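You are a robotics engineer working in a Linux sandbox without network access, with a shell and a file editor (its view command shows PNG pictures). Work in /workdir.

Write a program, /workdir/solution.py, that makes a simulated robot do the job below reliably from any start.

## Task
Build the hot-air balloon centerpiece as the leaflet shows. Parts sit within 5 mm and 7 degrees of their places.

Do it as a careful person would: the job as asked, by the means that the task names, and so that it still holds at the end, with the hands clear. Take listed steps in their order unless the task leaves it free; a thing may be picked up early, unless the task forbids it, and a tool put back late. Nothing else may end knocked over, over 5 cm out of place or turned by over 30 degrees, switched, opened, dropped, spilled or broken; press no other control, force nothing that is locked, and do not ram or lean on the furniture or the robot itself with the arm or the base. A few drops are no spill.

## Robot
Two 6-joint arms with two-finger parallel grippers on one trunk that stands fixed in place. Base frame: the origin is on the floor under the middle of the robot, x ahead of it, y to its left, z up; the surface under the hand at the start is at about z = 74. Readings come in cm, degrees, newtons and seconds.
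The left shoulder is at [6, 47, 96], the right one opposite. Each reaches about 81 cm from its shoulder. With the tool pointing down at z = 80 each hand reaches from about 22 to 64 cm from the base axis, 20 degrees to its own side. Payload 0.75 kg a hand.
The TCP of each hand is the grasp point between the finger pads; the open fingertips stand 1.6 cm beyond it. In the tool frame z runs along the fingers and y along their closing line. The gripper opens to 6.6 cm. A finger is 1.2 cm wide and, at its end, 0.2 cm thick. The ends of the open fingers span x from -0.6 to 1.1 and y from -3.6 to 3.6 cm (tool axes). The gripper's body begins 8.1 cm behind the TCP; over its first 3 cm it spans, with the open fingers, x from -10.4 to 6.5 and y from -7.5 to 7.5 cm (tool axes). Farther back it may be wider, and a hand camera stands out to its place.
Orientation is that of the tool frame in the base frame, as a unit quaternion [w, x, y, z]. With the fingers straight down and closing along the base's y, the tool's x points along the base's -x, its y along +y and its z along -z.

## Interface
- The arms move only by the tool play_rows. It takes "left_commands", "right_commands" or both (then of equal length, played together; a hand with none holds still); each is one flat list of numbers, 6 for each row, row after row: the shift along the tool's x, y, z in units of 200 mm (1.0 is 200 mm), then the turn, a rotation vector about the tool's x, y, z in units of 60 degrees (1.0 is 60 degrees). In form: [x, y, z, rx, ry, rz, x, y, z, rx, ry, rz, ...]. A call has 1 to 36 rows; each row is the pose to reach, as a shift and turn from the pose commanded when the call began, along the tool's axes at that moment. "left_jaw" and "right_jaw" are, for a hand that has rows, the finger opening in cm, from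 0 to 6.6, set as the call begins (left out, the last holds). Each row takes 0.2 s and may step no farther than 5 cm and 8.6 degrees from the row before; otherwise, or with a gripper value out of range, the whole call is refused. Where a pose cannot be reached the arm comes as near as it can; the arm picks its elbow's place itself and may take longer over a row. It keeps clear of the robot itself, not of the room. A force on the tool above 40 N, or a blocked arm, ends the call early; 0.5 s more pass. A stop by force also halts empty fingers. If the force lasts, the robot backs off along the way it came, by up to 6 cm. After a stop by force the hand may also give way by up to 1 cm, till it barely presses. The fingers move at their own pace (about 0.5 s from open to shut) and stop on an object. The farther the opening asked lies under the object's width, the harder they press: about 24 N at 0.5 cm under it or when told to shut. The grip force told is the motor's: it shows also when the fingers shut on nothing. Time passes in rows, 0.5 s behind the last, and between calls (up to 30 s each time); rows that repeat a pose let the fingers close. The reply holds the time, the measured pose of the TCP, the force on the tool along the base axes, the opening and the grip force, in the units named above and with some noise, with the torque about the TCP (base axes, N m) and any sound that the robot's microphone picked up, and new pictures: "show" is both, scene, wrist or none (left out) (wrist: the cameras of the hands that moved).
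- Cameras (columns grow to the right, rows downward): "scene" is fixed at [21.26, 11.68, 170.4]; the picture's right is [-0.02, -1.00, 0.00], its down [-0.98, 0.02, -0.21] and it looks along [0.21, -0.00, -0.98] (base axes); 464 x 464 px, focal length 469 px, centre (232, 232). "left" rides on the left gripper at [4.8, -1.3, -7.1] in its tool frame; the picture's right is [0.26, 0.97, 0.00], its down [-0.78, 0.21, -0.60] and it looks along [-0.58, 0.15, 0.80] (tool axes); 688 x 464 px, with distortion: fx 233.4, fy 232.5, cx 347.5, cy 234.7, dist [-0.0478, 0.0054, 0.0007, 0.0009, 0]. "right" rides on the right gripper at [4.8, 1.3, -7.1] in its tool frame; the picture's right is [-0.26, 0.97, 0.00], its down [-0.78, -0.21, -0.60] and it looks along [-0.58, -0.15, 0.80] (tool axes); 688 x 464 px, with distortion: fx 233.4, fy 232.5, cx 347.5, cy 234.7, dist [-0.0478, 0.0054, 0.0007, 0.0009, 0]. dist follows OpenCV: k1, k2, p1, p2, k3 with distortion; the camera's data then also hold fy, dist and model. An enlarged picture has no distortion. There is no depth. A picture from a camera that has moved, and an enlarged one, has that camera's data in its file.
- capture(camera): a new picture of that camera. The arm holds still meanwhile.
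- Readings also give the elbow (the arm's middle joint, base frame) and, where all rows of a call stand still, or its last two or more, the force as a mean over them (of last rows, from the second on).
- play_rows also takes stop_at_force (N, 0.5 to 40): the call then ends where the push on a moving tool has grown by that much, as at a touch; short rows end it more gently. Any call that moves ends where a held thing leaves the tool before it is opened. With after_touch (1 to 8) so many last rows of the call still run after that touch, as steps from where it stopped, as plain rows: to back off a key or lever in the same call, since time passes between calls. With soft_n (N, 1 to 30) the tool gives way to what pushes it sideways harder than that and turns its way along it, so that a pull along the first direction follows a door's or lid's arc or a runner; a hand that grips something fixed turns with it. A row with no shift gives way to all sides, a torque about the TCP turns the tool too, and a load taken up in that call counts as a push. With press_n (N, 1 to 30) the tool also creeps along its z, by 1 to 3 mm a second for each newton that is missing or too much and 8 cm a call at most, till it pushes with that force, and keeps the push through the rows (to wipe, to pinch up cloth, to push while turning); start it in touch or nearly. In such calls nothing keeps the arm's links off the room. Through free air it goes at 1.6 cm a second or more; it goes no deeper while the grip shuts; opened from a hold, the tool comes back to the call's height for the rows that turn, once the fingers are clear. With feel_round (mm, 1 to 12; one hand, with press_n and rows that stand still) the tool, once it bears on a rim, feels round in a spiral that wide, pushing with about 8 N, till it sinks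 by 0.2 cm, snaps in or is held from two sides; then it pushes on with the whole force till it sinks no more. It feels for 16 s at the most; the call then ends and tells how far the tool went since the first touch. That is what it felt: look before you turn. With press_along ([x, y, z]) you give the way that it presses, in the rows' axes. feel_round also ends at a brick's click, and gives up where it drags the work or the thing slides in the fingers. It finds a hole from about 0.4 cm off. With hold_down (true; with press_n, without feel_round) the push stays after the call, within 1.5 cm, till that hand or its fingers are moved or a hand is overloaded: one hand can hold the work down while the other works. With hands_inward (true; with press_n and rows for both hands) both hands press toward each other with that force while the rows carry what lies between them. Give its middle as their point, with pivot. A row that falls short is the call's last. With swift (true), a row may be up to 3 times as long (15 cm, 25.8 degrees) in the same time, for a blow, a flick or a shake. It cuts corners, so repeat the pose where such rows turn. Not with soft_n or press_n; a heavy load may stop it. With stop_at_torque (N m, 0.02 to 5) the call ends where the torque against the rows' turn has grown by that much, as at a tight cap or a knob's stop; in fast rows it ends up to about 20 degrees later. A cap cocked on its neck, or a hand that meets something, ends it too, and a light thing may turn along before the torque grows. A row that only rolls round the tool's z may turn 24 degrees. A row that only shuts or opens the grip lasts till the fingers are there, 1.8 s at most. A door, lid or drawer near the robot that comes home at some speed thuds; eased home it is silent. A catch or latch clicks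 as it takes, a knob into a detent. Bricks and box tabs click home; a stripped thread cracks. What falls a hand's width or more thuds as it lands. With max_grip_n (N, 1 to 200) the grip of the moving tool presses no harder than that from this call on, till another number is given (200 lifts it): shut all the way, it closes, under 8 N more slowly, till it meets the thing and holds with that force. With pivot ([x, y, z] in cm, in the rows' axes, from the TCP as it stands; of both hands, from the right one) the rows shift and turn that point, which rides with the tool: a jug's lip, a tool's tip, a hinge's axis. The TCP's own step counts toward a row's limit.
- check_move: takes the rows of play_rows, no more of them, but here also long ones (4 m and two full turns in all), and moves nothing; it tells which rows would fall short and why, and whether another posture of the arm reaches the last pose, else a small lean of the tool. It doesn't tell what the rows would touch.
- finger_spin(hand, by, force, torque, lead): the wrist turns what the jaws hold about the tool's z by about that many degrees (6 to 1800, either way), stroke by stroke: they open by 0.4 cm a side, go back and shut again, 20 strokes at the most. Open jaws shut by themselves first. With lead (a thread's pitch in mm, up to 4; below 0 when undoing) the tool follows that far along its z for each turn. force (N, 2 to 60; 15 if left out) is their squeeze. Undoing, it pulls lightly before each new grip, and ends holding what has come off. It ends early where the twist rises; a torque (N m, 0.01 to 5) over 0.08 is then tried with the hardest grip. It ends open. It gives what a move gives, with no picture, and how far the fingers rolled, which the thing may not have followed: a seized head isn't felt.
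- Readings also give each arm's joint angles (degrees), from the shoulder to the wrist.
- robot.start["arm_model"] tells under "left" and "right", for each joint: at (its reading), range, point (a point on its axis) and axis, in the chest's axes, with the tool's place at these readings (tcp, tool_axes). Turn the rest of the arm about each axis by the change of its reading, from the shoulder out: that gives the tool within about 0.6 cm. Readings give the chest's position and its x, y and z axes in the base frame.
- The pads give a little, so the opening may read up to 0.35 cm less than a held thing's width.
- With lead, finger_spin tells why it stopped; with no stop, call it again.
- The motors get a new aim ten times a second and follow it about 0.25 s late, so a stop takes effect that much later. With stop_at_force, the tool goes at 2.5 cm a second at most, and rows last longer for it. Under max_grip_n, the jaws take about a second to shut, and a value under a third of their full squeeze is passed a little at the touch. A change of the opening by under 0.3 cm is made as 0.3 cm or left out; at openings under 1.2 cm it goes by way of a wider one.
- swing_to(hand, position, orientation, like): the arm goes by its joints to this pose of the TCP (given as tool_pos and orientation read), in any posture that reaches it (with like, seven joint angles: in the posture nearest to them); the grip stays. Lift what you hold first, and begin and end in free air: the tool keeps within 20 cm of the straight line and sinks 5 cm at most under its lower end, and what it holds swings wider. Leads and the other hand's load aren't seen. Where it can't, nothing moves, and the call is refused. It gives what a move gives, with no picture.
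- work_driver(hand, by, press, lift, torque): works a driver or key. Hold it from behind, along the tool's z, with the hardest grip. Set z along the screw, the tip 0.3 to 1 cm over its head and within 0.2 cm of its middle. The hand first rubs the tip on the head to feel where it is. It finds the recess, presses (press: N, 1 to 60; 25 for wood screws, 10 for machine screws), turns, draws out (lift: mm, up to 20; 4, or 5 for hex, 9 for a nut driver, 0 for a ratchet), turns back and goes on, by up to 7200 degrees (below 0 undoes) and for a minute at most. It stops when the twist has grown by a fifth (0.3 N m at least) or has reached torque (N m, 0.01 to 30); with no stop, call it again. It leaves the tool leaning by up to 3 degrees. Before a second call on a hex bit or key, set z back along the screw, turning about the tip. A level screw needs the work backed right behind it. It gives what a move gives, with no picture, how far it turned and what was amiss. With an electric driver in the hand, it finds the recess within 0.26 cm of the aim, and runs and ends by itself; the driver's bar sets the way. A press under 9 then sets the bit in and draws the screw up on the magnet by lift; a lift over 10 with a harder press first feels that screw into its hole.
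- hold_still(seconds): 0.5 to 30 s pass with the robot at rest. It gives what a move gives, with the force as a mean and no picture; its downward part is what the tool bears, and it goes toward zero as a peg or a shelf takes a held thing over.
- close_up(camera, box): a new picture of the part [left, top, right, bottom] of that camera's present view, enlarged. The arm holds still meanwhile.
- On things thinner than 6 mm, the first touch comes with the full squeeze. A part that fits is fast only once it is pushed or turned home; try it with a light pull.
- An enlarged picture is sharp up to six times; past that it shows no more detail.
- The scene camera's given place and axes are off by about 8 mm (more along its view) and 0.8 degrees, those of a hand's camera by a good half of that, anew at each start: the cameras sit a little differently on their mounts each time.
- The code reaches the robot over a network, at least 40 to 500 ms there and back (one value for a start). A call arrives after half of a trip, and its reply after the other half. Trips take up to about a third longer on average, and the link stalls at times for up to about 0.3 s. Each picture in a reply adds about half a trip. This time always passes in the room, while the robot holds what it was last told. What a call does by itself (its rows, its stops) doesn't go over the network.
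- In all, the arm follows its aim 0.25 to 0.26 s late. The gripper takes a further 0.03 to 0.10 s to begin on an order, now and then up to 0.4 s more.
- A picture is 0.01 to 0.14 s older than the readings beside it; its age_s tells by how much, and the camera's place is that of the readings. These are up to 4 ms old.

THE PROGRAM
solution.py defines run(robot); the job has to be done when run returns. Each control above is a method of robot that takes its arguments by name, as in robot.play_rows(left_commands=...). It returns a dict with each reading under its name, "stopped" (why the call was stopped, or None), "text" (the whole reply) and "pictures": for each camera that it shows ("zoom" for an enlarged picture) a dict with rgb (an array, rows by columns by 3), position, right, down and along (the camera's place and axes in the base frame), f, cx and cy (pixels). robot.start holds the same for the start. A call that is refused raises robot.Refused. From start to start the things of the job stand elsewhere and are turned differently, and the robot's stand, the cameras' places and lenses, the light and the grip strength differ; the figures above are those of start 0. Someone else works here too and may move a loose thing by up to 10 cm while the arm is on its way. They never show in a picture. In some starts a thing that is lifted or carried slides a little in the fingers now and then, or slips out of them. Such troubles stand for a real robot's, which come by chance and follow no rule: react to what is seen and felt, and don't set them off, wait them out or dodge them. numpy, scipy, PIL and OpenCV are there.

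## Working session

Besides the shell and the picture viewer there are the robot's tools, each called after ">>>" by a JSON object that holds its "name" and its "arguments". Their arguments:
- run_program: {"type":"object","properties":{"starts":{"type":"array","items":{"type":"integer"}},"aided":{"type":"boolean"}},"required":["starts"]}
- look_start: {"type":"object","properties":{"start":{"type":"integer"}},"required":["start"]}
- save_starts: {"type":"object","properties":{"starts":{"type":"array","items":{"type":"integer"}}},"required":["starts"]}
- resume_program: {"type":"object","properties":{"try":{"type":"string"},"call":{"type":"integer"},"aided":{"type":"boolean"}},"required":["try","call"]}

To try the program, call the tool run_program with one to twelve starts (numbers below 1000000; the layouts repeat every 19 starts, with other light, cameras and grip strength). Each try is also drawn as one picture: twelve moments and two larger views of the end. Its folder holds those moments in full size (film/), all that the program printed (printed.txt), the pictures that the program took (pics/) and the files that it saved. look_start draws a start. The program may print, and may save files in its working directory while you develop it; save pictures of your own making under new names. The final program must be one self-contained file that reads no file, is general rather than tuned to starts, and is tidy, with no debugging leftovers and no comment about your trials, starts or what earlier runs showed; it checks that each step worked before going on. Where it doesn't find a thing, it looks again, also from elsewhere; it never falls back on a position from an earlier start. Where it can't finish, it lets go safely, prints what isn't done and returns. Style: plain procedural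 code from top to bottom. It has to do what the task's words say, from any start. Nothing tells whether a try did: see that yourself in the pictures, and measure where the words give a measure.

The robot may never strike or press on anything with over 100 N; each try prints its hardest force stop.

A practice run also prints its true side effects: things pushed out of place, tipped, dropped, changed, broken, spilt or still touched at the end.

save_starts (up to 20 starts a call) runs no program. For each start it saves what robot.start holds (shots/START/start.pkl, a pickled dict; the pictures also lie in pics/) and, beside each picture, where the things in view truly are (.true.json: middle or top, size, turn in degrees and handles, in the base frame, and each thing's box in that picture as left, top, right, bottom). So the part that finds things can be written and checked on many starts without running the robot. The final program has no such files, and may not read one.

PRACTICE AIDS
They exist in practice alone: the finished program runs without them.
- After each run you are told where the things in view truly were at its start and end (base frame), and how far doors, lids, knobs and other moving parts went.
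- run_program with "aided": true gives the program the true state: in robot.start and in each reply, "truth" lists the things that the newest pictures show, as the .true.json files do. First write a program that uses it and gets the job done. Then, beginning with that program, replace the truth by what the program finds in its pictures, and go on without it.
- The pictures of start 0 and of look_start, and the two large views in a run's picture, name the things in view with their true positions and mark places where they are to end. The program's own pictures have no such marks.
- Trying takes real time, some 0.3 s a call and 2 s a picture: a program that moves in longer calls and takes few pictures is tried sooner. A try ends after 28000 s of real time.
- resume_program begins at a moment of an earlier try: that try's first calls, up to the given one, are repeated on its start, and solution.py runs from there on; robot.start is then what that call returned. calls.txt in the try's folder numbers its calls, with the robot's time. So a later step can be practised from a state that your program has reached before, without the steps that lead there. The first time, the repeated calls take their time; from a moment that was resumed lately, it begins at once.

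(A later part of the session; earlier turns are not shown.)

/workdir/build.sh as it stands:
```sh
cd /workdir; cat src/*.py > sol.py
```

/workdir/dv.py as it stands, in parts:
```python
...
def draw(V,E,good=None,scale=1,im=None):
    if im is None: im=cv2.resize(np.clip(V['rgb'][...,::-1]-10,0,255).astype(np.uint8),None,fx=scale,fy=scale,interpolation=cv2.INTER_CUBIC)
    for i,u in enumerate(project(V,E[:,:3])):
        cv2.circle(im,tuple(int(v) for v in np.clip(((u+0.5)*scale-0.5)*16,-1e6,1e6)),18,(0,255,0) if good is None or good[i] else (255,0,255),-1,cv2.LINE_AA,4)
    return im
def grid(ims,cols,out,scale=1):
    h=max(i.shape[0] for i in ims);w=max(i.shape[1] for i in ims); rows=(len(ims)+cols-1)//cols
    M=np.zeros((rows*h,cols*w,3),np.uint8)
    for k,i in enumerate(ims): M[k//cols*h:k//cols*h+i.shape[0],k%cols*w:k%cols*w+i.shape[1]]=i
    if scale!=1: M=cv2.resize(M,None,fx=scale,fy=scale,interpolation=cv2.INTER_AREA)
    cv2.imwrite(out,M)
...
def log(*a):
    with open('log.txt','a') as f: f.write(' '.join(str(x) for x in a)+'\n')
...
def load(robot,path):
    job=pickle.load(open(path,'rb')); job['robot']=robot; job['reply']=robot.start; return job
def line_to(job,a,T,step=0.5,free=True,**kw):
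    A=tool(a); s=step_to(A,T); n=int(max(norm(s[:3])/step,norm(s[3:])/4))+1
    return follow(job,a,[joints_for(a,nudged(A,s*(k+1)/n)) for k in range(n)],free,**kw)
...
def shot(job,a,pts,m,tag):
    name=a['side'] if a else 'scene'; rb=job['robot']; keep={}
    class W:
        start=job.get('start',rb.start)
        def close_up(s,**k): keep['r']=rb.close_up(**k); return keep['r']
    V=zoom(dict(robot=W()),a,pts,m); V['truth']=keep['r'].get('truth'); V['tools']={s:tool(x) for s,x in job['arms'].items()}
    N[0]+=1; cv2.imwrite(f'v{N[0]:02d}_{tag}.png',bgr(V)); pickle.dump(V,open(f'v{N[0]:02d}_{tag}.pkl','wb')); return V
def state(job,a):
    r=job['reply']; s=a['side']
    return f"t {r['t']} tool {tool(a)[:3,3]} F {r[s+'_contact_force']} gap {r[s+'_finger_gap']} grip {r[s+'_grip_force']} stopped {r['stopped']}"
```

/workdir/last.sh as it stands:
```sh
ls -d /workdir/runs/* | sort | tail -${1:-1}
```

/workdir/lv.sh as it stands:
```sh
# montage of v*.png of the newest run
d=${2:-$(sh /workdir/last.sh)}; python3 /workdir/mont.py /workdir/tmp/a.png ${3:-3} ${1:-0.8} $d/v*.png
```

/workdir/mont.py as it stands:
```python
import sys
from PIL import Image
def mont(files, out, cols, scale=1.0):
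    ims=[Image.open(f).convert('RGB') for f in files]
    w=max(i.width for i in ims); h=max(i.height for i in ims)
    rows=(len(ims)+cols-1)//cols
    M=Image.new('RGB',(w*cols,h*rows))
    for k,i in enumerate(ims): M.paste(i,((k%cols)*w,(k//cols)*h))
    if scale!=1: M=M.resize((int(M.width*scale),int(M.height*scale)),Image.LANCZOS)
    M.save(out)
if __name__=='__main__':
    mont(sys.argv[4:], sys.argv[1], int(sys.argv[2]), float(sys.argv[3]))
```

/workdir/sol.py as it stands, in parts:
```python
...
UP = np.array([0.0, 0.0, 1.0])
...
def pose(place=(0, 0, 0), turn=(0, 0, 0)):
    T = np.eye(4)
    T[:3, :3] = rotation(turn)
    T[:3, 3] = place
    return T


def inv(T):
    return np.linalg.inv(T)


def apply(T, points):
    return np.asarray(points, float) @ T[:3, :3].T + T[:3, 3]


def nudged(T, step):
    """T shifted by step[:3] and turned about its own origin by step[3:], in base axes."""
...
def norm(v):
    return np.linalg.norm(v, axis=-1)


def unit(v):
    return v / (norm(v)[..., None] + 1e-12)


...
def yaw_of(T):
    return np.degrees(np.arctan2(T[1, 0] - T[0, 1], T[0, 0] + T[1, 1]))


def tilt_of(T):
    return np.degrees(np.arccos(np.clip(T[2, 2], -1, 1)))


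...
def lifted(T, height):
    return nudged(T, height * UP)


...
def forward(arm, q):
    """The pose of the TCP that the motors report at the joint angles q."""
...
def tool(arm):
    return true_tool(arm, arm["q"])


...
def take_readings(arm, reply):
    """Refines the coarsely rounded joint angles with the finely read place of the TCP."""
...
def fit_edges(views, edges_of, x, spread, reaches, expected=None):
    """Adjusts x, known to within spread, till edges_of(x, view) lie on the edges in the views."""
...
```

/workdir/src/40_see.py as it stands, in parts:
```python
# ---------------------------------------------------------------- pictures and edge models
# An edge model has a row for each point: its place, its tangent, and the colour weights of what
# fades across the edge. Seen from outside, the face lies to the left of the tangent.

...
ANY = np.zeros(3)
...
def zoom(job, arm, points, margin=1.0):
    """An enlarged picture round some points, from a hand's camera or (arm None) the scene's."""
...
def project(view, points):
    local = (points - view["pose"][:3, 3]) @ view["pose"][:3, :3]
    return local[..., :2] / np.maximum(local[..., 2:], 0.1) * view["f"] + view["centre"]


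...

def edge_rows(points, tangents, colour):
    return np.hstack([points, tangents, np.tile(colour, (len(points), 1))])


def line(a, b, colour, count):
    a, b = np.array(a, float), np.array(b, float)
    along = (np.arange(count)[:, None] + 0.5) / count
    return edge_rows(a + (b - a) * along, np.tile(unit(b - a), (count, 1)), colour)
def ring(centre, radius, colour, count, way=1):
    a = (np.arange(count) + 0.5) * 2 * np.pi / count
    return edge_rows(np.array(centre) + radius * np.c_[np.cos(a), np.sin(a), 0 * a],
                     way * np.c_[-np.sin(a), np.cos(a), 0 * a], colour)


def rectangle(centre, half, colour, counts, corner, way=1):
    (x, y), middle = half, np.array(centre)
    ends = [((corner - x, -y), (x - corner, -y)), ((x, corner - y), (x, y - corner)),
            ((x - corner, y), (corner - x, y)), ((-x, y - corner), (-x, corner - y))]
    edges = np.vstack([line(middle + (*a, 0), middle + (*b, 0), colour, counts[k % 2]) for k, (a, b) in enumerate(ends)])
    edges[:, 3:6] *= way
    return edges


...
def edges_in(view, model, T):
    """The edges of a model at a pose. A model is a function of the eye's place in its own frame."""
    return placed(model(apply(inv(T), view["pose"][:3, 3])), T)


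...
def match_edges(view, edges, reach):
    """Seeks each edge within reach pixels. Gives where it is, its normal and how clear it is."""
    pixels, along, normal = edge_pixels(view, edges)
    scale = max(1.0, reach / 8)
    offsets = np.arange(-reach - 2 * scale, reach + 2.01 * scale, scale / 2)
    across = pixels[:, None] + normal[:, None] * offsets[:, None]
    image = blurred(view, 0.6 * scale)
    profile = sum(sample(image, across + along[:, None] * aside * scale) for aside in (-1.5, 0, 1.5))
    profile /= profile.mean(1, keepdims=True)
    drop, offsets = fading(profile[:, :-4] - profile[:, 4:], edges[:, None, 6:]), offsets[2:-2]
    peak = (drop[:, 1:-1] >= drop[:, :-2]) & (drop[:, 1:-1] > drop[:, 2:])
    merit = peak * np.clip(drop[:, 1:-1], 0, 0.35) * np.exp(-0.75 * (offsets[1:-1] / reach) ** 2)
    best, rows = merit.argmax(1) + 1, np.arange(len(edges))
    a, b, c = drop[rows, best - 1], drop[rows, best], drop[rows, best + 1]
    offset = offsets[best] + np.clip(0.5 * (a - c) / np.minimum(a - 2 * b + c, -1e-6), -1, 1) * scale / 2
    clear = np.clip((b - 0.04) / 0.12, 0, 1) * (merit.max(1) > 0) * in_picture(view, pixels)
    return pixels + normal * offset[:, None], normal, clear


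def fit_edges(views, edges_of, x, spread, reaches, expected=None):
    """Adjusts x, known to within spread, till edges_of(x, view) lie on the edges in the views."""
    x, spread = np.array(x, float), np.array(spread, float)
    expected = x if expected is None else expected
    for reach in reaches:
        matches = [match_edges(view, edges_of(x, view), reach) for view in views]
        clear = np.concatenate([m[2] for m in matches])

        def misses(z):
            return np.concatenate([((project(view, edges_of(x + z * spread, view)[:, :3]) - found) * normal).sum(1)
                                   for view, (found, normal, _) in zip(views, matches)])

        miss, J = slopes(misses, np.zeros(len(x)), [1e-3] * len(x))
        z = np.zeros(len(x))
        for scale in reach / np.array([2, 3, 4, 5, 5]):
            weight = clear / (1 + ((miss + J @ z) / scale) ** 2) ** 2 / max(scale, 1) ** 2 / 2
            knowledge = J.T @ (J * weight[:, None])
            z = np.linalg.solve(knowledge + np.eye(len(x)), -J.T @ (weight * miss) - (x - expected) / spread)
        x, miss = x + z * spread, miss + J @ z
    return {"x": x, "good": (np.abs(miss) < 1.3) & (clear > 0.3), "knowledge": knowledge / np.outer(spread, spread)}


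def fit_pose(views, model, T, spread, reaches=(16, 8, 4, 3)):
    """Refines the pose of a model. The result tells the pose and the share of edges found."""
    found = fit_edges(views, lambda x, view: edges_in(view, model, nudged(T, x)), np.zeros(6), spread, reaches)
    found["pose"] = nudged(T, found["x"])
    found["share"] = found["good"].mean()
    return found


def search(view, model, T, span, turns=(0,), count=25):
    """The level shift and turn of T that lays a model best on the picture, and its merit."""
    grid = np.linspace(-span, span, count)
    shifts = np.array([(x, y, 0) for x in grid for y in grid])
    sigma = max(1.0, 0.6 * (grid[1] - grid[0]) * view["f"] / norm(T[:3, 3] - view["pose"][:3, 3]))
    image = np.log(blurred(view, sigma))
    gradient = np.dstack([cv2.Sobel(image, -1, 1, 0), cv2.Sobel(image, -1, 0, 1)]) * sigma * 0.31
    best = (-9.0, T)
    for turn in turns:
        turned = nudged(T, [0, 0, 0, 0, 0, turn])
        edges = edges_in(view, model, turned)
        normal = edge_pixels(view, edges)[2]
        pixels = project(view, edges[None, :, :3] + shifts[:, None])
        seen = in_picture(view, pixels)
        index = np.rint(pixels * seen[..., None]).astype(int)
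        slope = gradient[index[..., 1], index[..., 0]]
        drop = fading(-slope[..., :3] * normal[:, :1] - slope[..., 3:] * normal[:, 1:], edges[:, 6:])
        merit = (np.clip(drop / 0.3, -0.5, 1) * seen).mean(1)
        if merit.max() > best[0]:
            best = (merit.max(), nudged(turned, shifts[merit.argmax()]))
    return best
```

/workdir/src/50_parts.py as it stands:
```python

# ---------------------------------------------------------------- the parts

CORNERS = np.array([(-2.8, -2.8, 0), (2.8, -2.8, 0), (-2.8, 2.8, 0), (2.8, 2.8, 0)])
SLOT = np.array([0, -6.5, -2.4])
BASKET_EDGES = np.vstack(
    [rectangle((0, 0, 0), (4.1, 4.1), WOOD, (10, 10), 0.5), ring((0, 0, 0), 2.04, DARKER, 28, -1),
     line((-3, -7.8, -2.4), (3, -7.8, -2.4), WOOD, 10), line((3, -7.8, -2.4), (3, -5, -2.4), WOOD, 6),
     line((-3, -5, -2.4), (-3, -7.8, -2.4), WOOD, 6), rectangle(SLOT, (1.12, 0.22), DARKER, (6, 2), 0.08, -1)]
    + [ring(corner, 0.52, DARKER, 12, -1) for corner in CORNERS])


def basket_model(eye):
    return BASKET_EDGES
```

View /workdir/tmp/a.png

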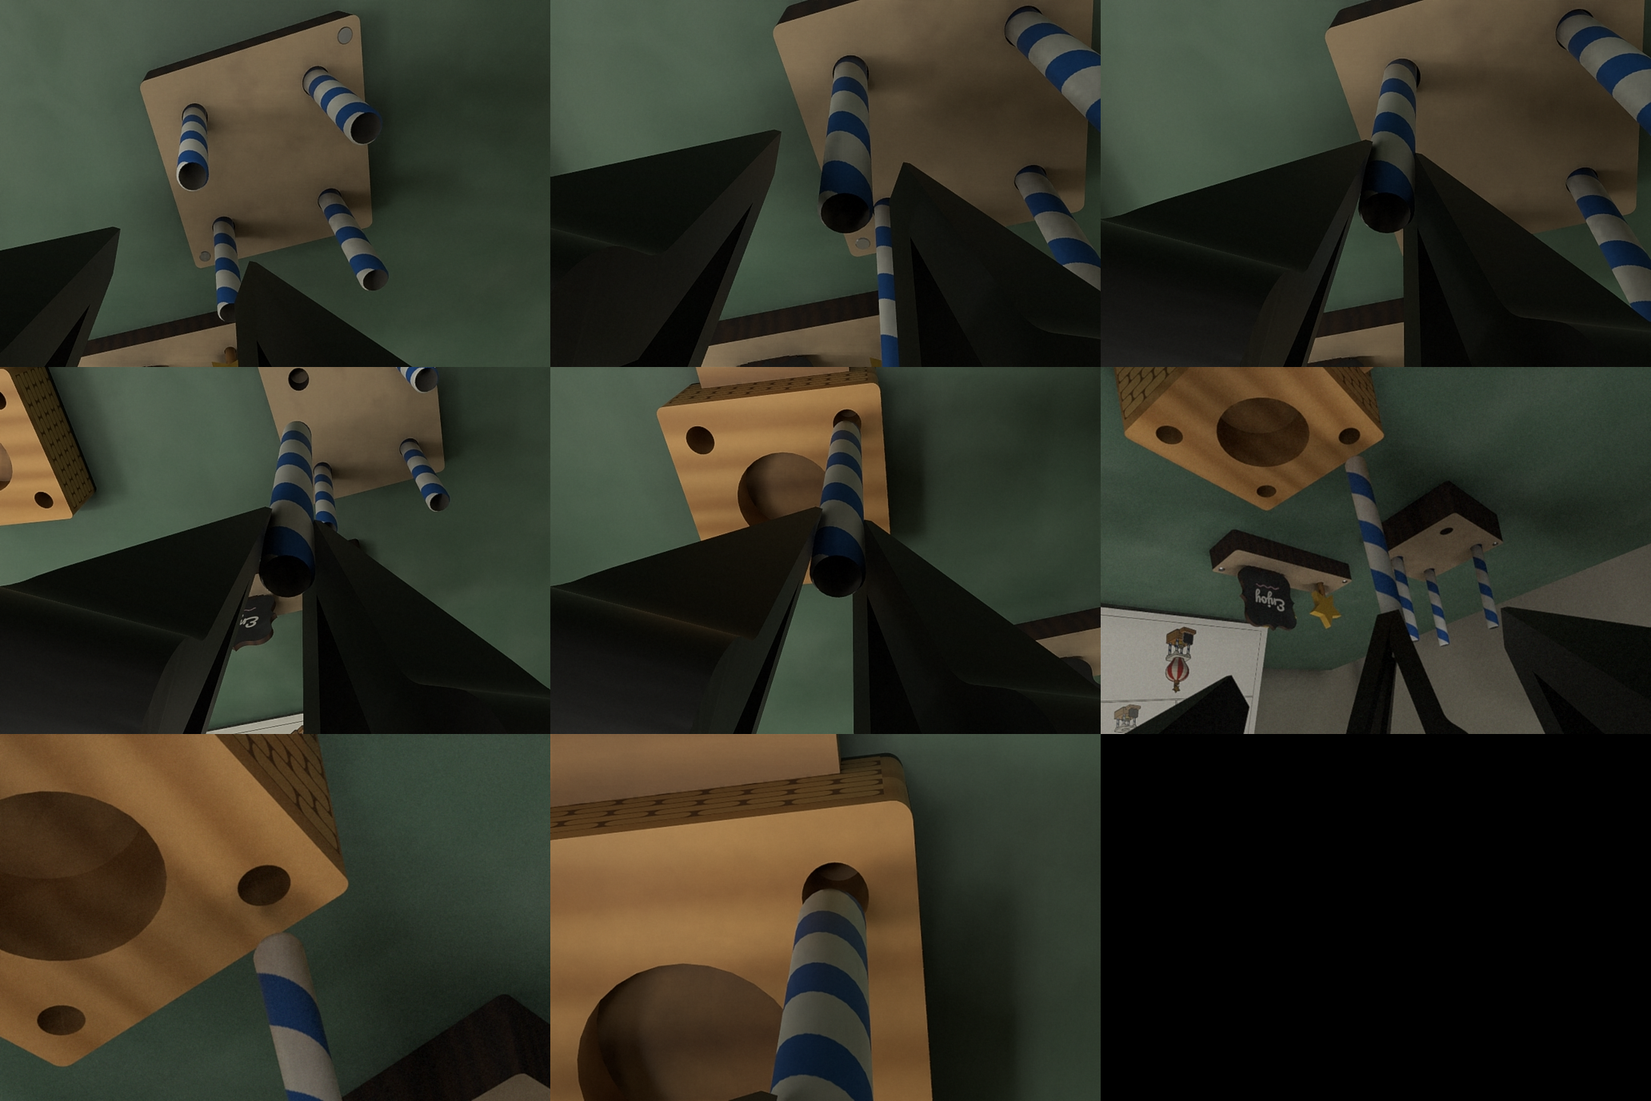

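```bash
cd /workdir && python3 - <<'E'
import re
s=open('src/40_see.py').read()
s=s.replace("""# An edge model has a row for each point: its place, its tangent, and the colour weights of what
# fades across the edge. Seen from outside, the face lies to the left of the tangent.""","""# An edge model has a row for each point: its place, its tangent, the colour weights of what fades
# across the edge, and whether it shows. Seen from outside, the face lies to the left of the tangent.""")
s=s.replace("""def edge_rows(points, tangents, colour):
    return np.hstack([points, tangents, np.tile(colour, (len(points), 1))])
""","""def edge_rows(points, tangents, colour):
    return np.hstack([points, tangents, np.tile([*colour, 1], (len(points), 1))])


def only(edges, showing):
    return np.c_[edges[:, :9], edges[:, 9] * showing]
""")
s=s.replace("""def rectangle(centre""","""def near_arc(eye, height, radius, colour, count, flare=0.0):
    \"\"\"The lower rim of an upright round thing, as far as its side faces the eye.\"\"\"
    edges = ring((0, 0, height), radius, colour, count)
    normals = unit(edges[:, :3] * (1 / radius, 1 / radius, 0) - flare * UP)
    return only(edges, (unit(eye - edges[:, :3]) * normals).sum(1) > 0.02)


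def outline(eye, heights, radii, colour):
    \"\"\"The two flanks of an upright round thing with these radii, as the eye sees them.\"\"\"
    radii = radii + 0 * heights
    flare = np.gradient(radii, heights)
    cosine = (radii + flare * (eye[2] - heights)) / max(norm(eye[:2]), 1e-3)
    flanks = []
    for way in (1, -1):
        a = np.arctan2(eye[1], eye[0]) + way * np.arccos(np.clip(cosine, -0.99, 0.99))
        outward = np.c_[np.cos(a), np.sin(a), 0 * a]
        flank = edge_rows(outward * radii[:, None] + heights[:, None] * UP,
                          way * unit(outward * flare[:, None] + UP), colour)
        flanks.append(only(flank, np.abs(cosine) < 0.9))
    return np.vstack(flanks)


def rectangle(centre""")
s=s.replace("edges[:, None, 6:])","edges[:, None, 6:9])").replace("normal[:, 1:], edges[:, 6:])","normal[:, 1:], edges[:, 6:9])")
s=s.replace("""    return pixels + normal * offset[:, None], normal, clear
""","""    return pixels + normal * offset[:, None], normal, clear * edges[:, 9], edges[:, 9] > 0
""")
s=s.replace("for view, (found, normal, _) in zip(views, matches)])","for view, (found, normal, _, _) in zip(views, matches)])")
s=s.replace("""    return {"x": x, "good": (np.abs(miss) < 1.3) & (clear > 0.3), "knowledge": knowledge / np.outer(spread, spread)}""",
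"""    good = (np.abs(miss) < 1.3) & (clear > 0.3)
    return {"x": x, "good": good, "share": good.sum() / max(1, sum(m[3].sum() for m in matches)),
            "knowledge": knowledge / np.outer(spread, spread)}""")
s=s.replace("""    found["share"] = found["good"].mean()\n""","")
s=s.replace("""        edges = edges_in(view, model, turned)
        normal""","""        edges = edges_in(view, model, turned)
        edges = edges[edges[:, 9] > 0]
        normal""")
open('src/40_see.py','w').write(s)
s=open('src/50_parts.py').read()
s+='''

STRAW_LENGTH = 9.6


def straw_model(eye):
    return np.vstack([outline(eye, np.linspace(0.2, 9.4, 24), 0.5, ANY), near_arc(eye, 0, 0.5, ANY, 24),
                      ring((0, 0, STRAW_LENGTH), 0.5, ANY, 20)])
'''
open('src/50_parts.py','w').write(s)
s=open('dv.py').read()
s=s.replace("""    for i,u in enumerate(project(V,E[:,:3])):
""","""    for i,u in enumerate(project(V,E[:,:3])):
        if not E[i,9]: continue
""")
s=s.replace("""    V=zoom(dict(robot=W())""","""    V=zoom(dict(robot=W())""")
s+='''
def tru(V,name,near=None):
    c=[t for t in V['truth'] if name in t['name']]
    if not c: return None
    t=min(c,key=lambda t:norm(np.array(t['centre'])-near)) if near is not None else c[0]
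    return t['centre'],t['yaw'],t['tilt'],t['foot_top_z']
'''
open('dv.py','w').write(s)
E
sh build.sh; cat > tmp/v2.py <<'E'
import sys,glob; sys.path.insert(0,'/workdir')
from dv import *
ims=[]
for f in sorted(glob.glob('runs/010_start5/v0[3458]*.pkl')):
    V=pickle.load(open(f,'rb')); T=V['tools']['left']
    S=T@pose((0.3,0,9.25),(0,180,0))
    fit=fit_pose([V],straw_model,S,[.3,.3,.3,3,3,1e-3],(30,16,8,4,3))
    P=inv(T)@fit['pose']
    print(f,fit['share'],'tip',P[:3,3],'top',apply(P,[0,0,9.6]),'mid',apply(fit['pose'],[0,0,4.8]),tru(V,'straw',T[:3,3]-[0,0,4]),np.sqrt(np.diag(np.linalg.inv(fit['knowledge']+1e-2*np.eye(6)))))
    ims.append(draw(V,edges_in(V,straw_model,fit['pose']),fit['good']))
grid(ims,2,'tmp/a.png')
E
python3 tmp/v2.py
```

```text
runs/010_start5/v03_shut.pkl 0.6075949367088608 tip [0.29 0.35 9.11] top [ 0.64  0.   -0.48] mid [38.98 21.29 79.58] ([38.8, 21.3, 79.4], -90.0, 1, [74.6, 84.2]) [ 0.04  0.02  0.13  0.33  0.28 10.  ]
runs/010_start5/v04_up.pkl 0.5949367088607594 tip [0.36 0.17 9.16] top [ 0.34  0.03 -0.44] mid [38.71 21.49 92.08] ([38.6, 21.6, 92.0], -88.0, 2, [87.1, 96.8]) [ 0.03  0.01  0.1   0.16  0.32 10.  ]
runs/010_start5/v05_over.pkl 0.8227848101265823 tip [0.35 0.13 9.18] top [ 0.7   0.03 -0.41] mid [35.12  6.19 84.22] ([35.1, 6.1, 84.1], -88.0, 3, [79.3, 89.0]) [ 0.03  0.02  0.09  0.25  0.23 10.  ]
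runs/010_start5/v08_own.pkl 0.5128205128205128 tip [0.37 0.11 9.12] top [ 0.76  0.02 -0.47] mid [35.07  6.18 84.26] ([35.1, 6.1, 84.1], -88.0, 3, [79.3, 89.0]) [ 0.06  0.02  0.25  0.34  0.66 10.  ]
```

View /workdir/tmp/a.png

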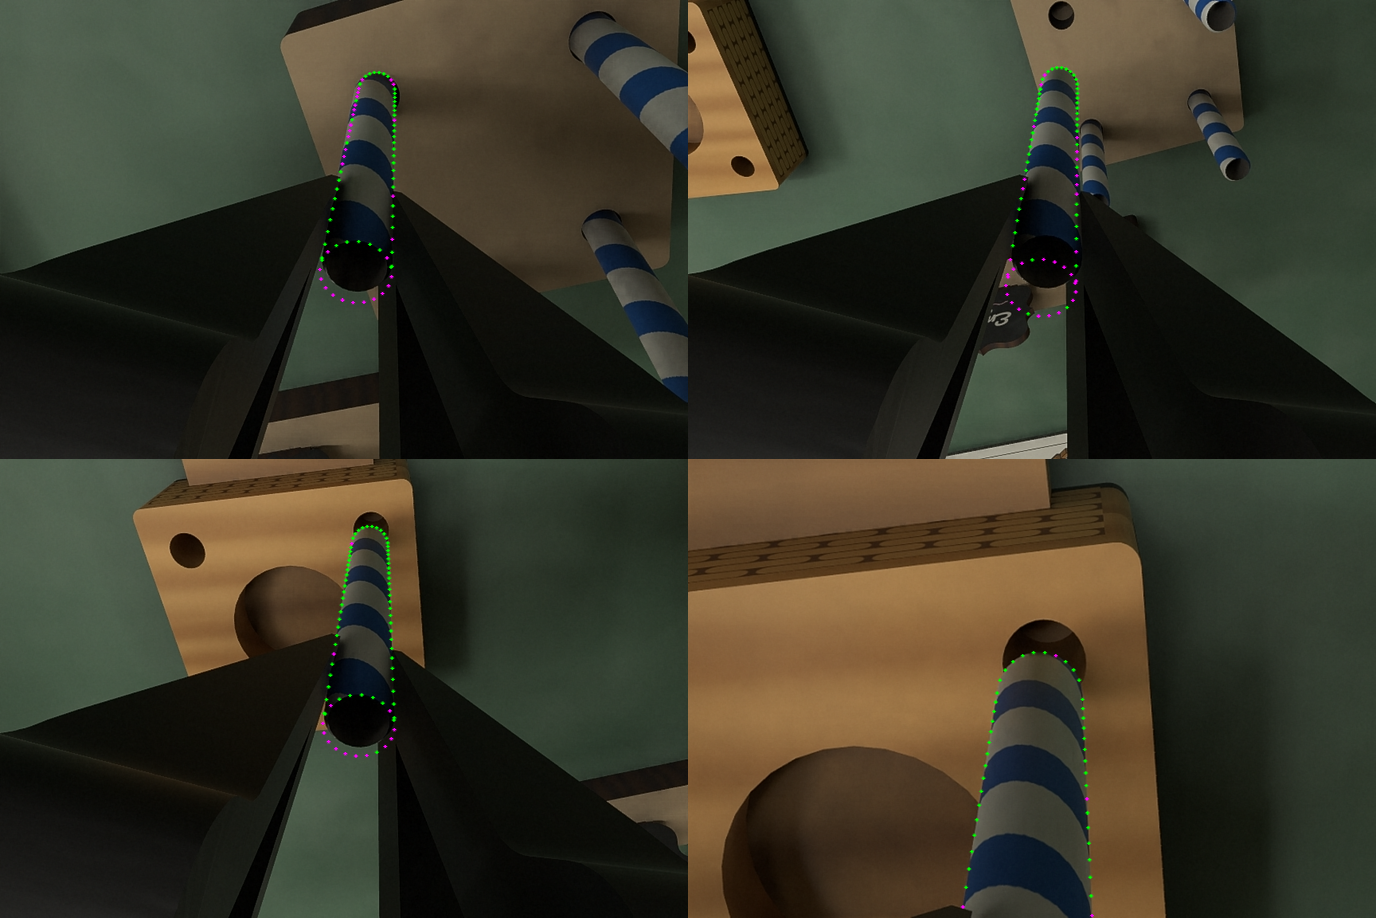

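```bash
cd /workdir && cat > tmp/v2.py <<'E'
import sys,glob; sys.path.insert(0,'/workdir')
from dv import *
ims=[]
def mk(r,ri):
    return lambda eye: np.vstack([outline(eye, np.linspace(0.2, 9.4, 24), r, ANY), near_arc(eye, 0, r, ANY, 24), ring((0, 0, STRAW_LENGTH), ri, ANY, 20)])
Vs=[pickle.load(open(f,'rb')) for f in sorted(glob.glob('runs/010_start5/v0[5678]*.pkl'))]
T=Vs[0]['tools']['left']
S=T@pose((0.35,0.12,9.25),(0,180,0))@pose(turn=(-0.6,-2.8,0))
print(inv(T)@S@[0,0,9.6,1])
for sel in ([0],[0,3],[1,2],[0,1,2,3]):
  vs=[Vs[i] for i in sel]
  def E(x,v):
    P=nudged(S,x[:6])
    if v['q'] is Vs[1]['q'] or v['q'] is Vs[2]['q']: P=nudged(P,x[8:11])
    return edges_in(v,mk(x[6],x[7]),P)
  fit=fit_edges(vs,E,np.r_[np.zeros(6),0.48,0.46,0,0,0],[.3,.3,.1,3,3,1e-3,.05,.05,.1,.1,.1],(16,8,4,3,3))
  P=inv(T)@nudged(S,fit['x'][:6])
  print(fit['share'],fit['x'][6:]*10,'tip',P[:3,3],'top',apply(P,[0,0,9.6]),apply(T@P,[0,0,4.8]))
k=0
for v in vs:
    e=E(fit['x'],v); ims.append(draw(v,e,fit['good'][k:k+len(e)])); k+=len(e)
grid(ims,2,'tmp/a.png')
E
python3 tmp/v2.py
```

```text
[ 0.82  0.22 -0.34  1.  ]
0.9113924050632911 [5.02 4.29 0.   0.   0.  ] tip [0.32 0.14 9.26] top [ 0.73  0.02 -0.33] [35.12  6.19 84.14]
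0.6217948717948718 [5.04 4.29 0.   0.   0.  ] tip [0.33 0.1  9.27] top [ 0.73  0.02 -0.33] [35.11  6.17 84.13]
0.53125 [5.   4.58 0.21 0.15 0.08] tip [0.25 0.33 9.24] top [ 0.59  0.16 -0.35] [35.3   6.28 84.15]
0.560126582278481 [4.96 4.28 1.3  0.1  1.22] tip [0.35 0.1  9.24] top [ 0.74  0.02 -0.35] [35.1   6.18 84.15]
```

View /workdir/tmp/a.png

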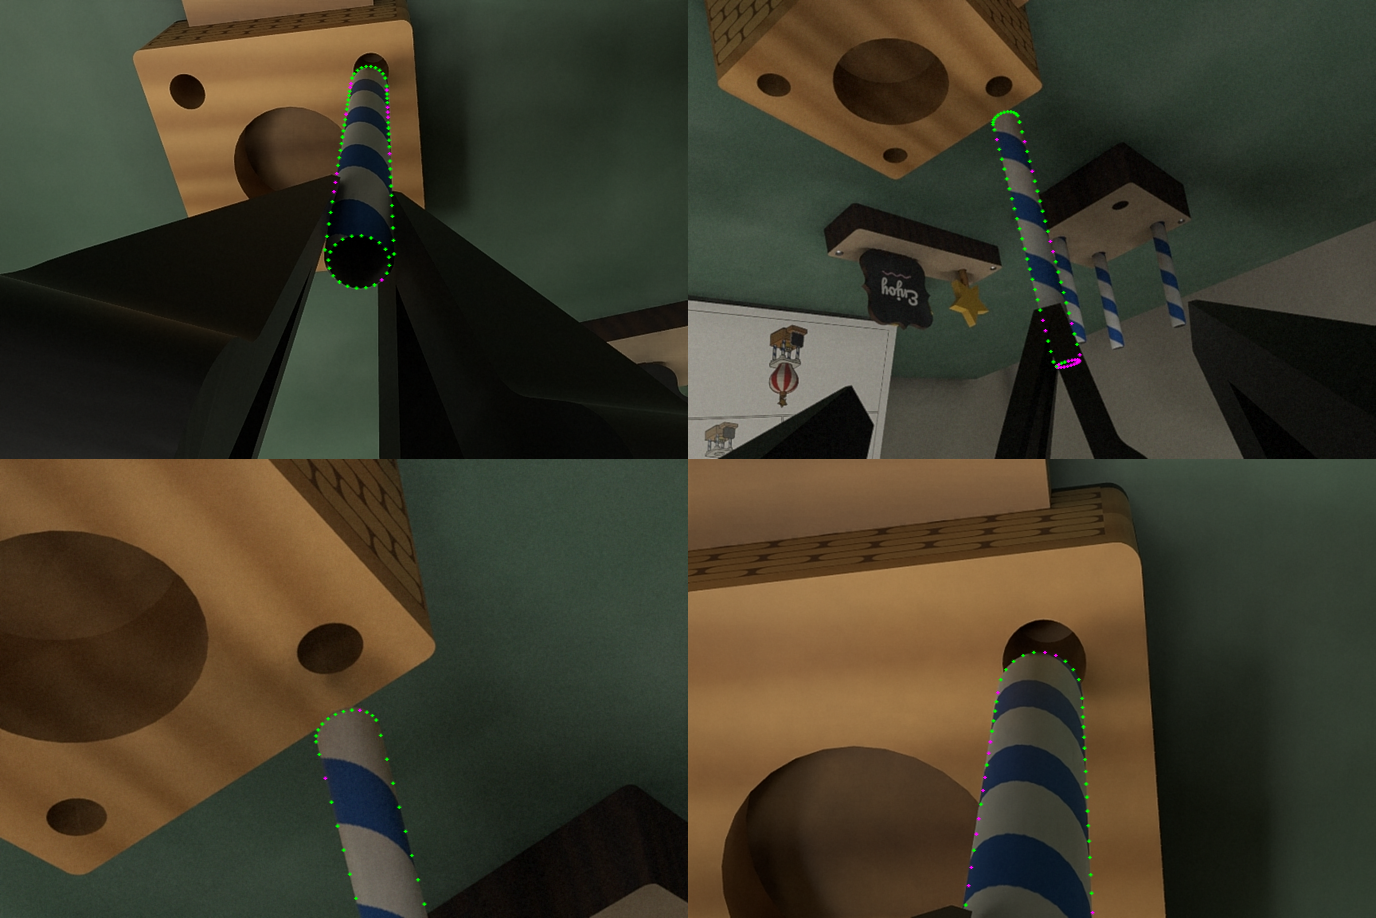

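```bash
cd /workdir && python3 - <<'E'
import cv2,numpy as np
a=cv2.imread('runs/010_start5/v07_side.png')[230:350,290:410]
b=cv2.imread('runs/010_start5/v08_own.png')[140:260,295:415]
c=cv2.imread('runs/010_start5/v01_straws.png')[100:220,380:500]
cv2.imwrite('tmp/a.png',np.hstack([cv2.resize(np.clip(x*1.8,0,255).astype(np.uint8),None,fx=4.5,fy=4.5,interpolation=cv2.INTER_CUBIC) for x in (a,b,c)]))
E
```

```text
(no output)
```

View /workdir/tmp/a.png

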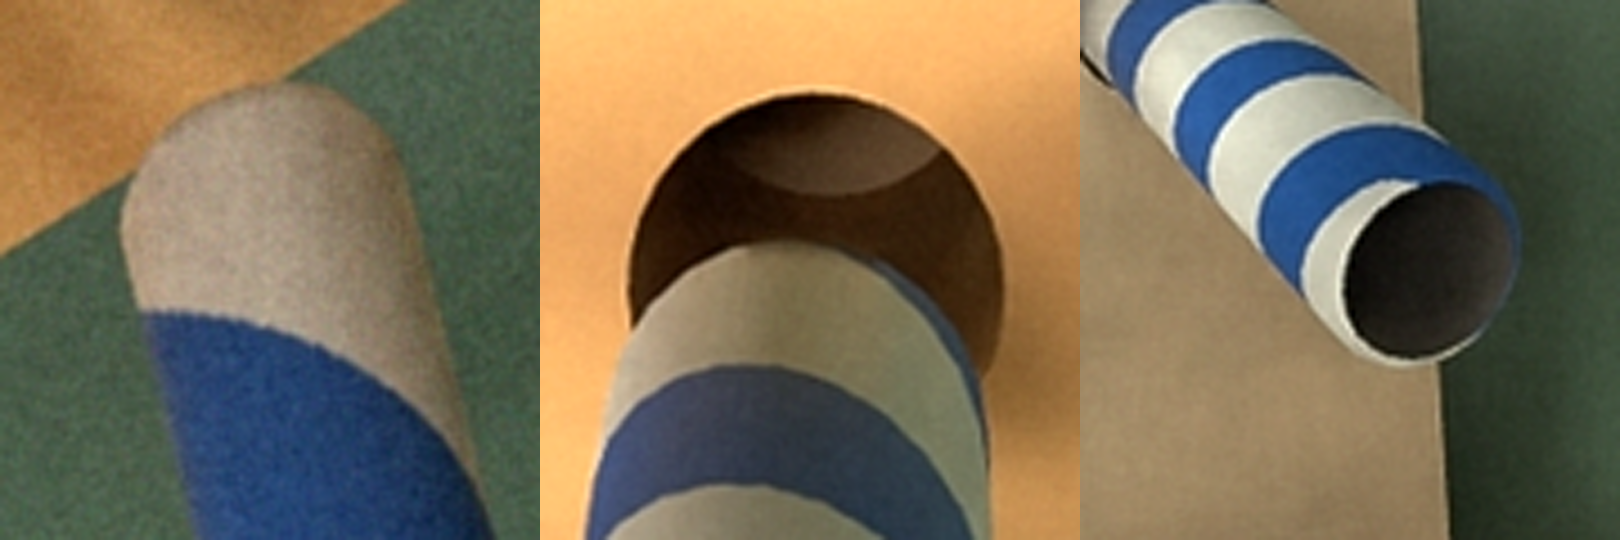

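```bash
cd /workdir && sed -i 's/ring((0, 0, STRAW_LENGTH), 0.5, ANY, 20)/ring((0, 0, STRAW_LENGTH), 0.43, ANY, 20)/' src/50_parts.py && sh build.sh && cat > solution.py <<'E'
import sys; sys.path.insert(0,'/workdir')
from dv import *
def run(robot):
    job=load(robot,'/workdir/runs/010_start5/over.job'); L,R=job['arms']['left'],job['arms']['right']; B=job['B']
    S=pose((0.32,0.14,9.26),(0,180,0))@pose(turn=(-0.7,-2.4,0))
    def look(tag):
        nonlocal S,B
        V=shot(job,L,apply(tool(L),[(0,0,0),(0,0,9)]),2.5,tag); T=tool(L)
        f=fit_pose([V],straw_model,T@S,[.3,.3,.2,2,2,1e-3]); 
        g=fit_pose([V],basket_model,B,[.5,.5,.3,.5,.5,3]); B=g['pose']
        if f['pose'][2,3]>78: S=inv(T)@f['pose']
        h=apply(B,CORNERS[0]); P=inv(T)@f['pose']
        log(f"  {tag} share {f['share']:.2f} {g['share']:.2f} tip-hole mm {(f['pose'][:3,3]-h)*10} tilt {tilt_of(f['pose']):.1f} inhand {P[:3,3]} {apply(P,[0,0,9.6])} hole {h}",tru(V,'straw',T[:3,3]),tru(V,'basket'))
    def tip(): return (tool(L)@S)[:3,3]-apply(B,CORNERS[0])
    def hover(off,h):
        T=pose(apply(B,CORNERS[0])+[off[0],off[1],h],(0,0,yaw_of(tool(L)@S)))@inv(S)
        for k in range(6):
            line_to(job,L,T); e=tip()-[off[0],off[1],h]; log('    hover',e*10)
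            if norm(e[:2])<0.04: break
    look('start')
    for off,opt in [((0,0),dict(press_n=3)),((0.1,0),dict(press_n=3)),((0.2,0),dict(press_n=3,feel_round=4)),((0,0.2),dict(press_n=3,feel_round=4)),((-0.2,-0.1),dict(press_n=3,feel_round=4))]:
        log(off,opt); hover(off,0.4); look('hover')
        r=robot.play_rows(left_commands=[0]*6*10,**opt); job['reply']=r; take_readings(L,r); L['command']=forward(L,L['q']); log(r['text'][:1500].split('truth')[0]); log('  tip',tip()*10)
        look('pressed')
        T=tool(L); line_to(job,L,lifted(T,max(0,1.0-tip()[2])+0.5),free=False); log(state(job,L)); look('out')
E
echo
```

```text
(no output)
```

>>> {"name": "resume_program", "arguments": {"try": "runs/010_start5", "call": 53, "aided": true}}

```text
start 5: the program ran to its end; ended at 289 s after 56 calls; force stops 0; side effects: balloon straw is still touched; picture: runs/011_start5/film.png
truly, at the start (base frame, cm): wooden balloon basket middle [35.8, 3.2, 76.0], turned -99.0 degrees; yellow mint cup middle [58.8, 18.6, 75.7], turned 1.0 degrees; wide blue straw middle [38.9, 26.6, 79.4], turned -90.0 degrees; wide blue straw middle [44.1, 26.6, 79.4], turned -90.0 degrees; wide blue straw middle [38.9, 21.4, 79.4], turned -90.0 degrees; wide blue straw middle [44.1, 21.4, 79.4], turned -90.0 degrees; white balloon collar middle [35.2, -24.0, 74.9], turned -129.0 degrees; striped paper balloon middle [48.0, -17.5, 81.3], turned -90.0 degrees; gold star topper middle [52.5, 19.8, 77.4], turned -90.0 degrees; small chalkboard middle [52.5, 13.2, 77.9], turned -90.0 degrees
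truly, at the end (base frame, cm): wooden balloon basket middle [35.8, 3.2, 76.0], turned -99.0 degrees; yellow mint cup middle [58.8, 18.6, 75.7], turned 1.0 degrees; wide blue straw middle [38.9, 26.6, 79.4], turned -90.0 degrees; wide blue straw middle [44.1, 26.6, 79.4], turned -90.0 degrees; wide blue straw middle [34.3, 5.3, 85.6], turned -71.0 degrees; wide blue straw middle [44.1, 21.4, 79.4], turned -90.0 degrees; white balloon collar middle [35.2, -24.0, 74.9], turned -129.0 degrees; striped paper balloon middle [48.0, -17.5, 81.3], turned -90.0 degrees; gold star topper middle [52.5, 19.8, 77.4], turned -90.0 degrees; small chalkboard middle [52.5, 13.2, 77.9], turned -90.0 degrees; leaflet middle [77.1, 3.2, 87.3], turned -89.0 degrees
```

```bash
cd /workdir; d=$(sh last.sh); cut -c1-700 $d/log.txt | grep -v '^right\|^chest\|elbow'; sh lv.sh 0.6 $d 4
```

```text
  start share 0.90 0.42 tip-hole mm [ 0.21 -0.63 12.73] tilt 2.7 inhand [0.32 0.11 9.28] [ 0.72  0.03 -0.31] hole [35.3   6.15 78.04] ([35.1, 6.1, 84.1], -88.0, 3, [79.3, 89.0]) ([35.8, 3.2, 76.0], -99.0, 0, [74.0, 78.0])
(0, 0) {'press_n': 3}
    hover [ 0.54  0.32 -2.48]
    hover [-0.32  1.06 -2.37]
    hover [-0.19  1.66 -2.37]
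    hover [ 0.64  0.54 -1.8 ]
    hover [ 0.57 -0.15 -1.88]
    hover [ 0.55  0.91 -0.88]
  hover share 0.90 0.40 tip-hole mm [ 0.06 -0.06  3.39] tilt 0.2 inhand [0.33 0.09 9.27] [ 0.72  0.03 -0.32] hole [35.3   6.15 78.03] ([35.3, 6.1, 83.2], -88.0, 0, [78.4, 88.0]) ([35.8, 3.2, 76.0], -99.0, 0, [74.0, 78.0])
t: 166.1
left_tool_pos: [36.27, 6.37, 87.26]
left_orientation: [-0.025, 0.29, 0.957, 0.005]
left_contact_force: [0.8, -0.8, 2.7]
left_mean force: [1.82, -1.87, 3.58]
left_moment: [-0.05, -0.08, 0.0]
left_finger_gap: 0.92
left_grip_force: 10.0
left_joint angles: [52.8, 37.5, 0.0, 69.9, 1.3, 75.3, 18.7]
left joints allow a turn about the tool's z of: [190.0, -150.0]
  tip [ 2.69 -2.64 -0.91]
  pressed share 0.91 0.38 tip-hole mm [ 1.64 -2.17 -0.66] tilt 0.2 inhand [0.49 0.15 9.25] [ 0.69  0.02 -0.34] hole [35.31  6.17 78.04] ([35.5, 5.9, 82.8], -88.0, 0, [78.0, 87.6]) ([35.8, 3.2, 76.0], -99.0, 0, [74.0, 78.0])
t 168.8 tool [35.73  5.91 88.12] F [-0.5, 0.4, -1.1] gap 0.9 grip 10.0 stopped None
  out share 0.89 0.34 tip-hole mm [-2.76  0.2   8.94] tilt 0.7 inhand [0.43 0.11 9.25] [ 0.7   0.03 -0.34] hole [35.3   6.17 78.03] ([35.1, 6.1, 83.8], -87.0, 1, [79.0, 88.6]) ([35.8, 3.2, 76.0], -99.0, 0, [74.0, 78.0])
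(0.1, 0) {'press_n': 3}
    hover [-4.08  1.78 -2.77]
    hover [-2.2   2.35 -4.31]
    hover [-1.95  1.99 -3.91]
    hover [-2.89  1.99 -4.72]
    hover [-3.66  3.04 -4.61]
    hover [-3.73  3.21 -4.79]
  hover share 0.86 0.38 tip-hole mm [-3.22  2.16 -0.57] tilt 0.7 inhand [0.44 0.09 9.25] [ 0.7   0.03 -0.35] hole [35.3   6.17 78.02] ([35.1, 6.3, 82.8], -87.0, 1, [78.0, 87.6]) ([35.8, 3.2, 76.0], -99.0, 0, [74.0, 78.0])
t: 182.7
left_tool_pos: [36.08, 6.54, 87.21]
left_orientation: [-0.025, 0.289, 0.957, 0.005]
left_contact_force: [3.5, -3.5, 2.5]
left_mean force: [2.89, -3.39, 4.01]
left_moment: [-0.02, -0.03, 0.01]
left_finger_gap: 0.92
left_grip_force: 10.2
left_joint angles: [52.8, 37.0, 0.0, 71.0, 1.3, 74.7, 18.8]
left joints allow a turn about the tool's z of: [190.0, -150.0]
  tip [ 0.2  -0.56 -1.15]
  pressed share 0.77 0.36 tip-hole mm [ 1.1  -1.13 -1.28] tilt 0.3 inhand [0.35 0.17 9.28] [ 0.62  0.03 -0.31] hole [35.32  6.16 78.04] ([35.2, 6.1, 82.8], -87.0, 2, [78.0, 87.6]) ([35.8, 3.2, 76.0], -99.0, 0, [74.0, 78.0])
t 185.2 tool [35.53  6.13 88.3 ] F [-0.7, 2.0, -1.5] gap 0.9 grip 10.3 stopped None
  out share 0.71 0.36 tip-hole mm [-4.21  2.58 10.85] tilt 0.6 inhand [0.33 0.14 9.27] [ 0.63  0.03 -0.32] hole [35.32  6.13 78.03] ([34.8, 6.5, 84.0], -87.0, 2, [79.2, 88.8]) ([35.8, 3.2, 76.0], -99.0, 0, [74.0, 78.0])
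(0.2, 0) {'press_n': 3, 'feel_round': 4}
    hover [-4.06  4.37 -1.55]
    hover [-4.34  4.65 -2.95]
    hover [-2.33  1.51 -1.85]
    hover [-0.82  1.26 -1.77]
    hover [-0.74  0.13 -0.86]
    hover [-1.48  0.07 -0.45]
  hover share 0.77 0.33 tip-hole mm [ 0.56 -1.5   3.71] tilt 0.5 inhand [0.31 0.11 9.28] [ 0.63  0.04 -0.32] hole [35.28  6.16 78.05] ([35.2, 6.1, 83.3], -87.0, 2, [78.5, 88.1]) ([35.8, 3.2, 76.0], -99.0, 0, [74.0, 78.0])
t: 214.8
left_tool_pos: [36.96, 6.22, 86.72]
left_orientation: [-0.021, 0.287, 0.958, 0.001]
left_contact_force: [-3.6, 6.3, 4.3]
left_mean force: [0.05, 0.44, 4.76]
left_moment: [0.01, 0.03, -0.05]
left_finger_gap: 0.92
left_grip_force: 10.2
left_joint angles: [52.3, 38.6, 0.0, 69.0, 1.4, 74.6, 18.4]
left joints allow a turn about the tool's z of: [190.0, -150.0]
the left tool went since the first touch: [0.67, -0.08, -0.47]
  tip [10.48 -4.8  -6.54]
  pressed share 0.56 0.38 tip-hole mm [11.28 -4.46 -6.22] tilt 1.4 inhand [0.3  0.27 9.31] [ 0.67  0.01 -0.28] hole [35.31  6.14 78.01] ([35.9, 5.9, 82.8], -78.0, 5, [78.0, 87.7]) ([35.8, 3.2, 76.0], -99.0, 0, [74.0, 78.0])
t 217.6 tool [36.77  5.16 88.25] F [1.3, -1.1, -1.7] gap 0.92 grip 10.1 stopped None
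  out share 0.54 0.40 tip-hole mm [10.49 -8.39  9.74] tilt 1.2 inhand [0.3  0.22 9.32] [ 0.66  0.02 -0.27] hole [35.3   6.13 78.04] ([35.9, 5.5, 84.4], -78.0, 6, [79.6, 89.3]) ([35.8, 3.2, 76.0], -99.0, 0, [74.0, 78.0])
(0, 0.2) {'press_n': 3, 'feel_round': 4}
    hover [-1.4  -3.41 -3.  ]
    hover [-1.55 -2.73 -3.7 ]
    hover [-1.91 -2.02 -3.5 ]
    hover [-2.22 -1.48 -3.4 ]
    hover [-1.57 -1.75 -3.21]
    hover [-1.74 -1.46 -2.99]
  hover share 0.57 0.33 tip-hole mm [-2.1  -1.1   1.71] tilt 0.3 inhand [0.32 0.19 9.29] [ 0.69  0.02 -0.3 ] hole [35.3   6.15 78.03] ([34.7, 6.2, 83.6], -78.0, 7, [78.7, 88.4]) ([35.8, 3.2, 76.0], -99.0, 0, [74.0, 78.0])
t: 247.2
left_tool_pos: [36.67, 6.17, 86.31]
left_orientation: [-0.025, 0.275, 0.961, 0.001]
left_contact_force: [-2.0, 7.0, 4.5]
left_mean force: [-0.4, 1.44, 4.77]
left_moment: [0.05, -0.01, -0.12]
left_finger_gap: 0.92
left_grip_force: 10.3
left_joint angles: [52.5, 38.7, 0.0, 69.6, 1.7, 74.1, 20.0]
left joints allow a turn about the tool's z of: [190.0, -150.0]
the left tool went since the first touch: [0.58, -0.09, -0.43]
  tip [  7.19  -4.56 -10.64]
  pressed share 0.56 0.36 tip-hole mm [  6.58  -3.12 -10.37] tilt 1.3 inhand [0.48 0.4  9.3 ] [ 0.6  -0.02 -0.29] hole [35.3   6.17 78.02] ([35.5, 5.9, 82.8], -73.0, 9, [77.9, 87.6]) ([35.8, 3.2, 76.0], -99.0, 0, [74.0, 78.0])
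t 250.2 tool [35.7   4.75 88.55] F [-3.0, 3.3, -0.8] gap 0.92 grip 10.1 stopped None
  out share 0.53 0.39 tip-hole mm [ -2.72 -11.38  12.75] tilt 0.9 inhand [0.48 0.25 9.3 ] [ 0.6   0.01 -0.29] hole [35.29  6.15 78.03] ([34.6, 5.2, 85.1], -74.0, 9, [80.2, 89.9]) ([35.8, 3.2, 76.0], -99.0, 0, [74.0, 78.0])
(-0.2, -0.1) {'press_n': 3, 'feel_round': 4}
    hover [-8.54 -6.4  -3.39]
    hover [-9.31 -7.5  -0.88]
    hover [-9.39 -6.62 -1.78]
    hover [-7.62 -8.92  1.54]
    hover [-9.38 -6.25  0.12]
    hover [-8.07 -6.6   1.21]
  hover share 0.53 0.34 tip-hole mm [-10.45  -8.85   5.84] tilt 0.5 inhand [0.49 0.21 9.28] [ 0.58  0.02 -0.32] hole [35.29  6.15 78.02] ([33.8, 5.5, 84.4], -75.0, 8, [79.5, 89.2]) ([35.8, 3.2, 76.0], -99.0, 0, [74.0, 78.0])
t: 284.2
left_tool_pos: [35.57, 5.42, 83.36]
left_orientation: [-0.017, 0.29, 0.957, -0.008]
left_contact_force: [-2.9, 3.0, 3.7]
left_mean force: [-0.47, 0.67, 4.27]
left_moment: [0.0, 0.1, -0.01]
left_finger_gap: 0.9
left_grip_force: 10.1
left_joint angles: [53.8, 39.9, 0.0, 73.4, 2.0, 67.7, 19.3]
left joints allow a turn about the tool's z of: [190.0, -150.0]
the left tool went since the first touch: [0.56, -0.14, -0.47]
  tip [ -4.11 -13.09 -39.98]
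  pressed share 0.52 0.36 tip-hole mm [ -3.15 -15.75 -39.02] tilt 2.6 inhand [0.32 0.11 9.25] [ 0.63  0.05 -0.35] hole [35.3   6.16 78.01] ([34.1, 5.2, 80.2], -71.0, 18, [75.4, 85.0]) ([35.8, 3.2, 76.0], -99.0, 0, [74.0, 78.0])
t 288.3 tool [35.6   4.72 88.67] F [1.5, -1.6, -0.2] gap 0.9 grip 9.6 stopped None
  out share 0.53 0.44 tip-hole mm [ -0.25 -15.23  13.43] tilt 2.0 inhand [0.3  0.14 9.36] [ 0.52  0.05 -0.24] hole [35.3   6.14 78.02] ([34.3, 5.3, 85.6], -71.0, 18, [80.8, 90.3]) ([35.8, 3.2, 76.0], -99.0, 0, [74.0, 78.0])
```

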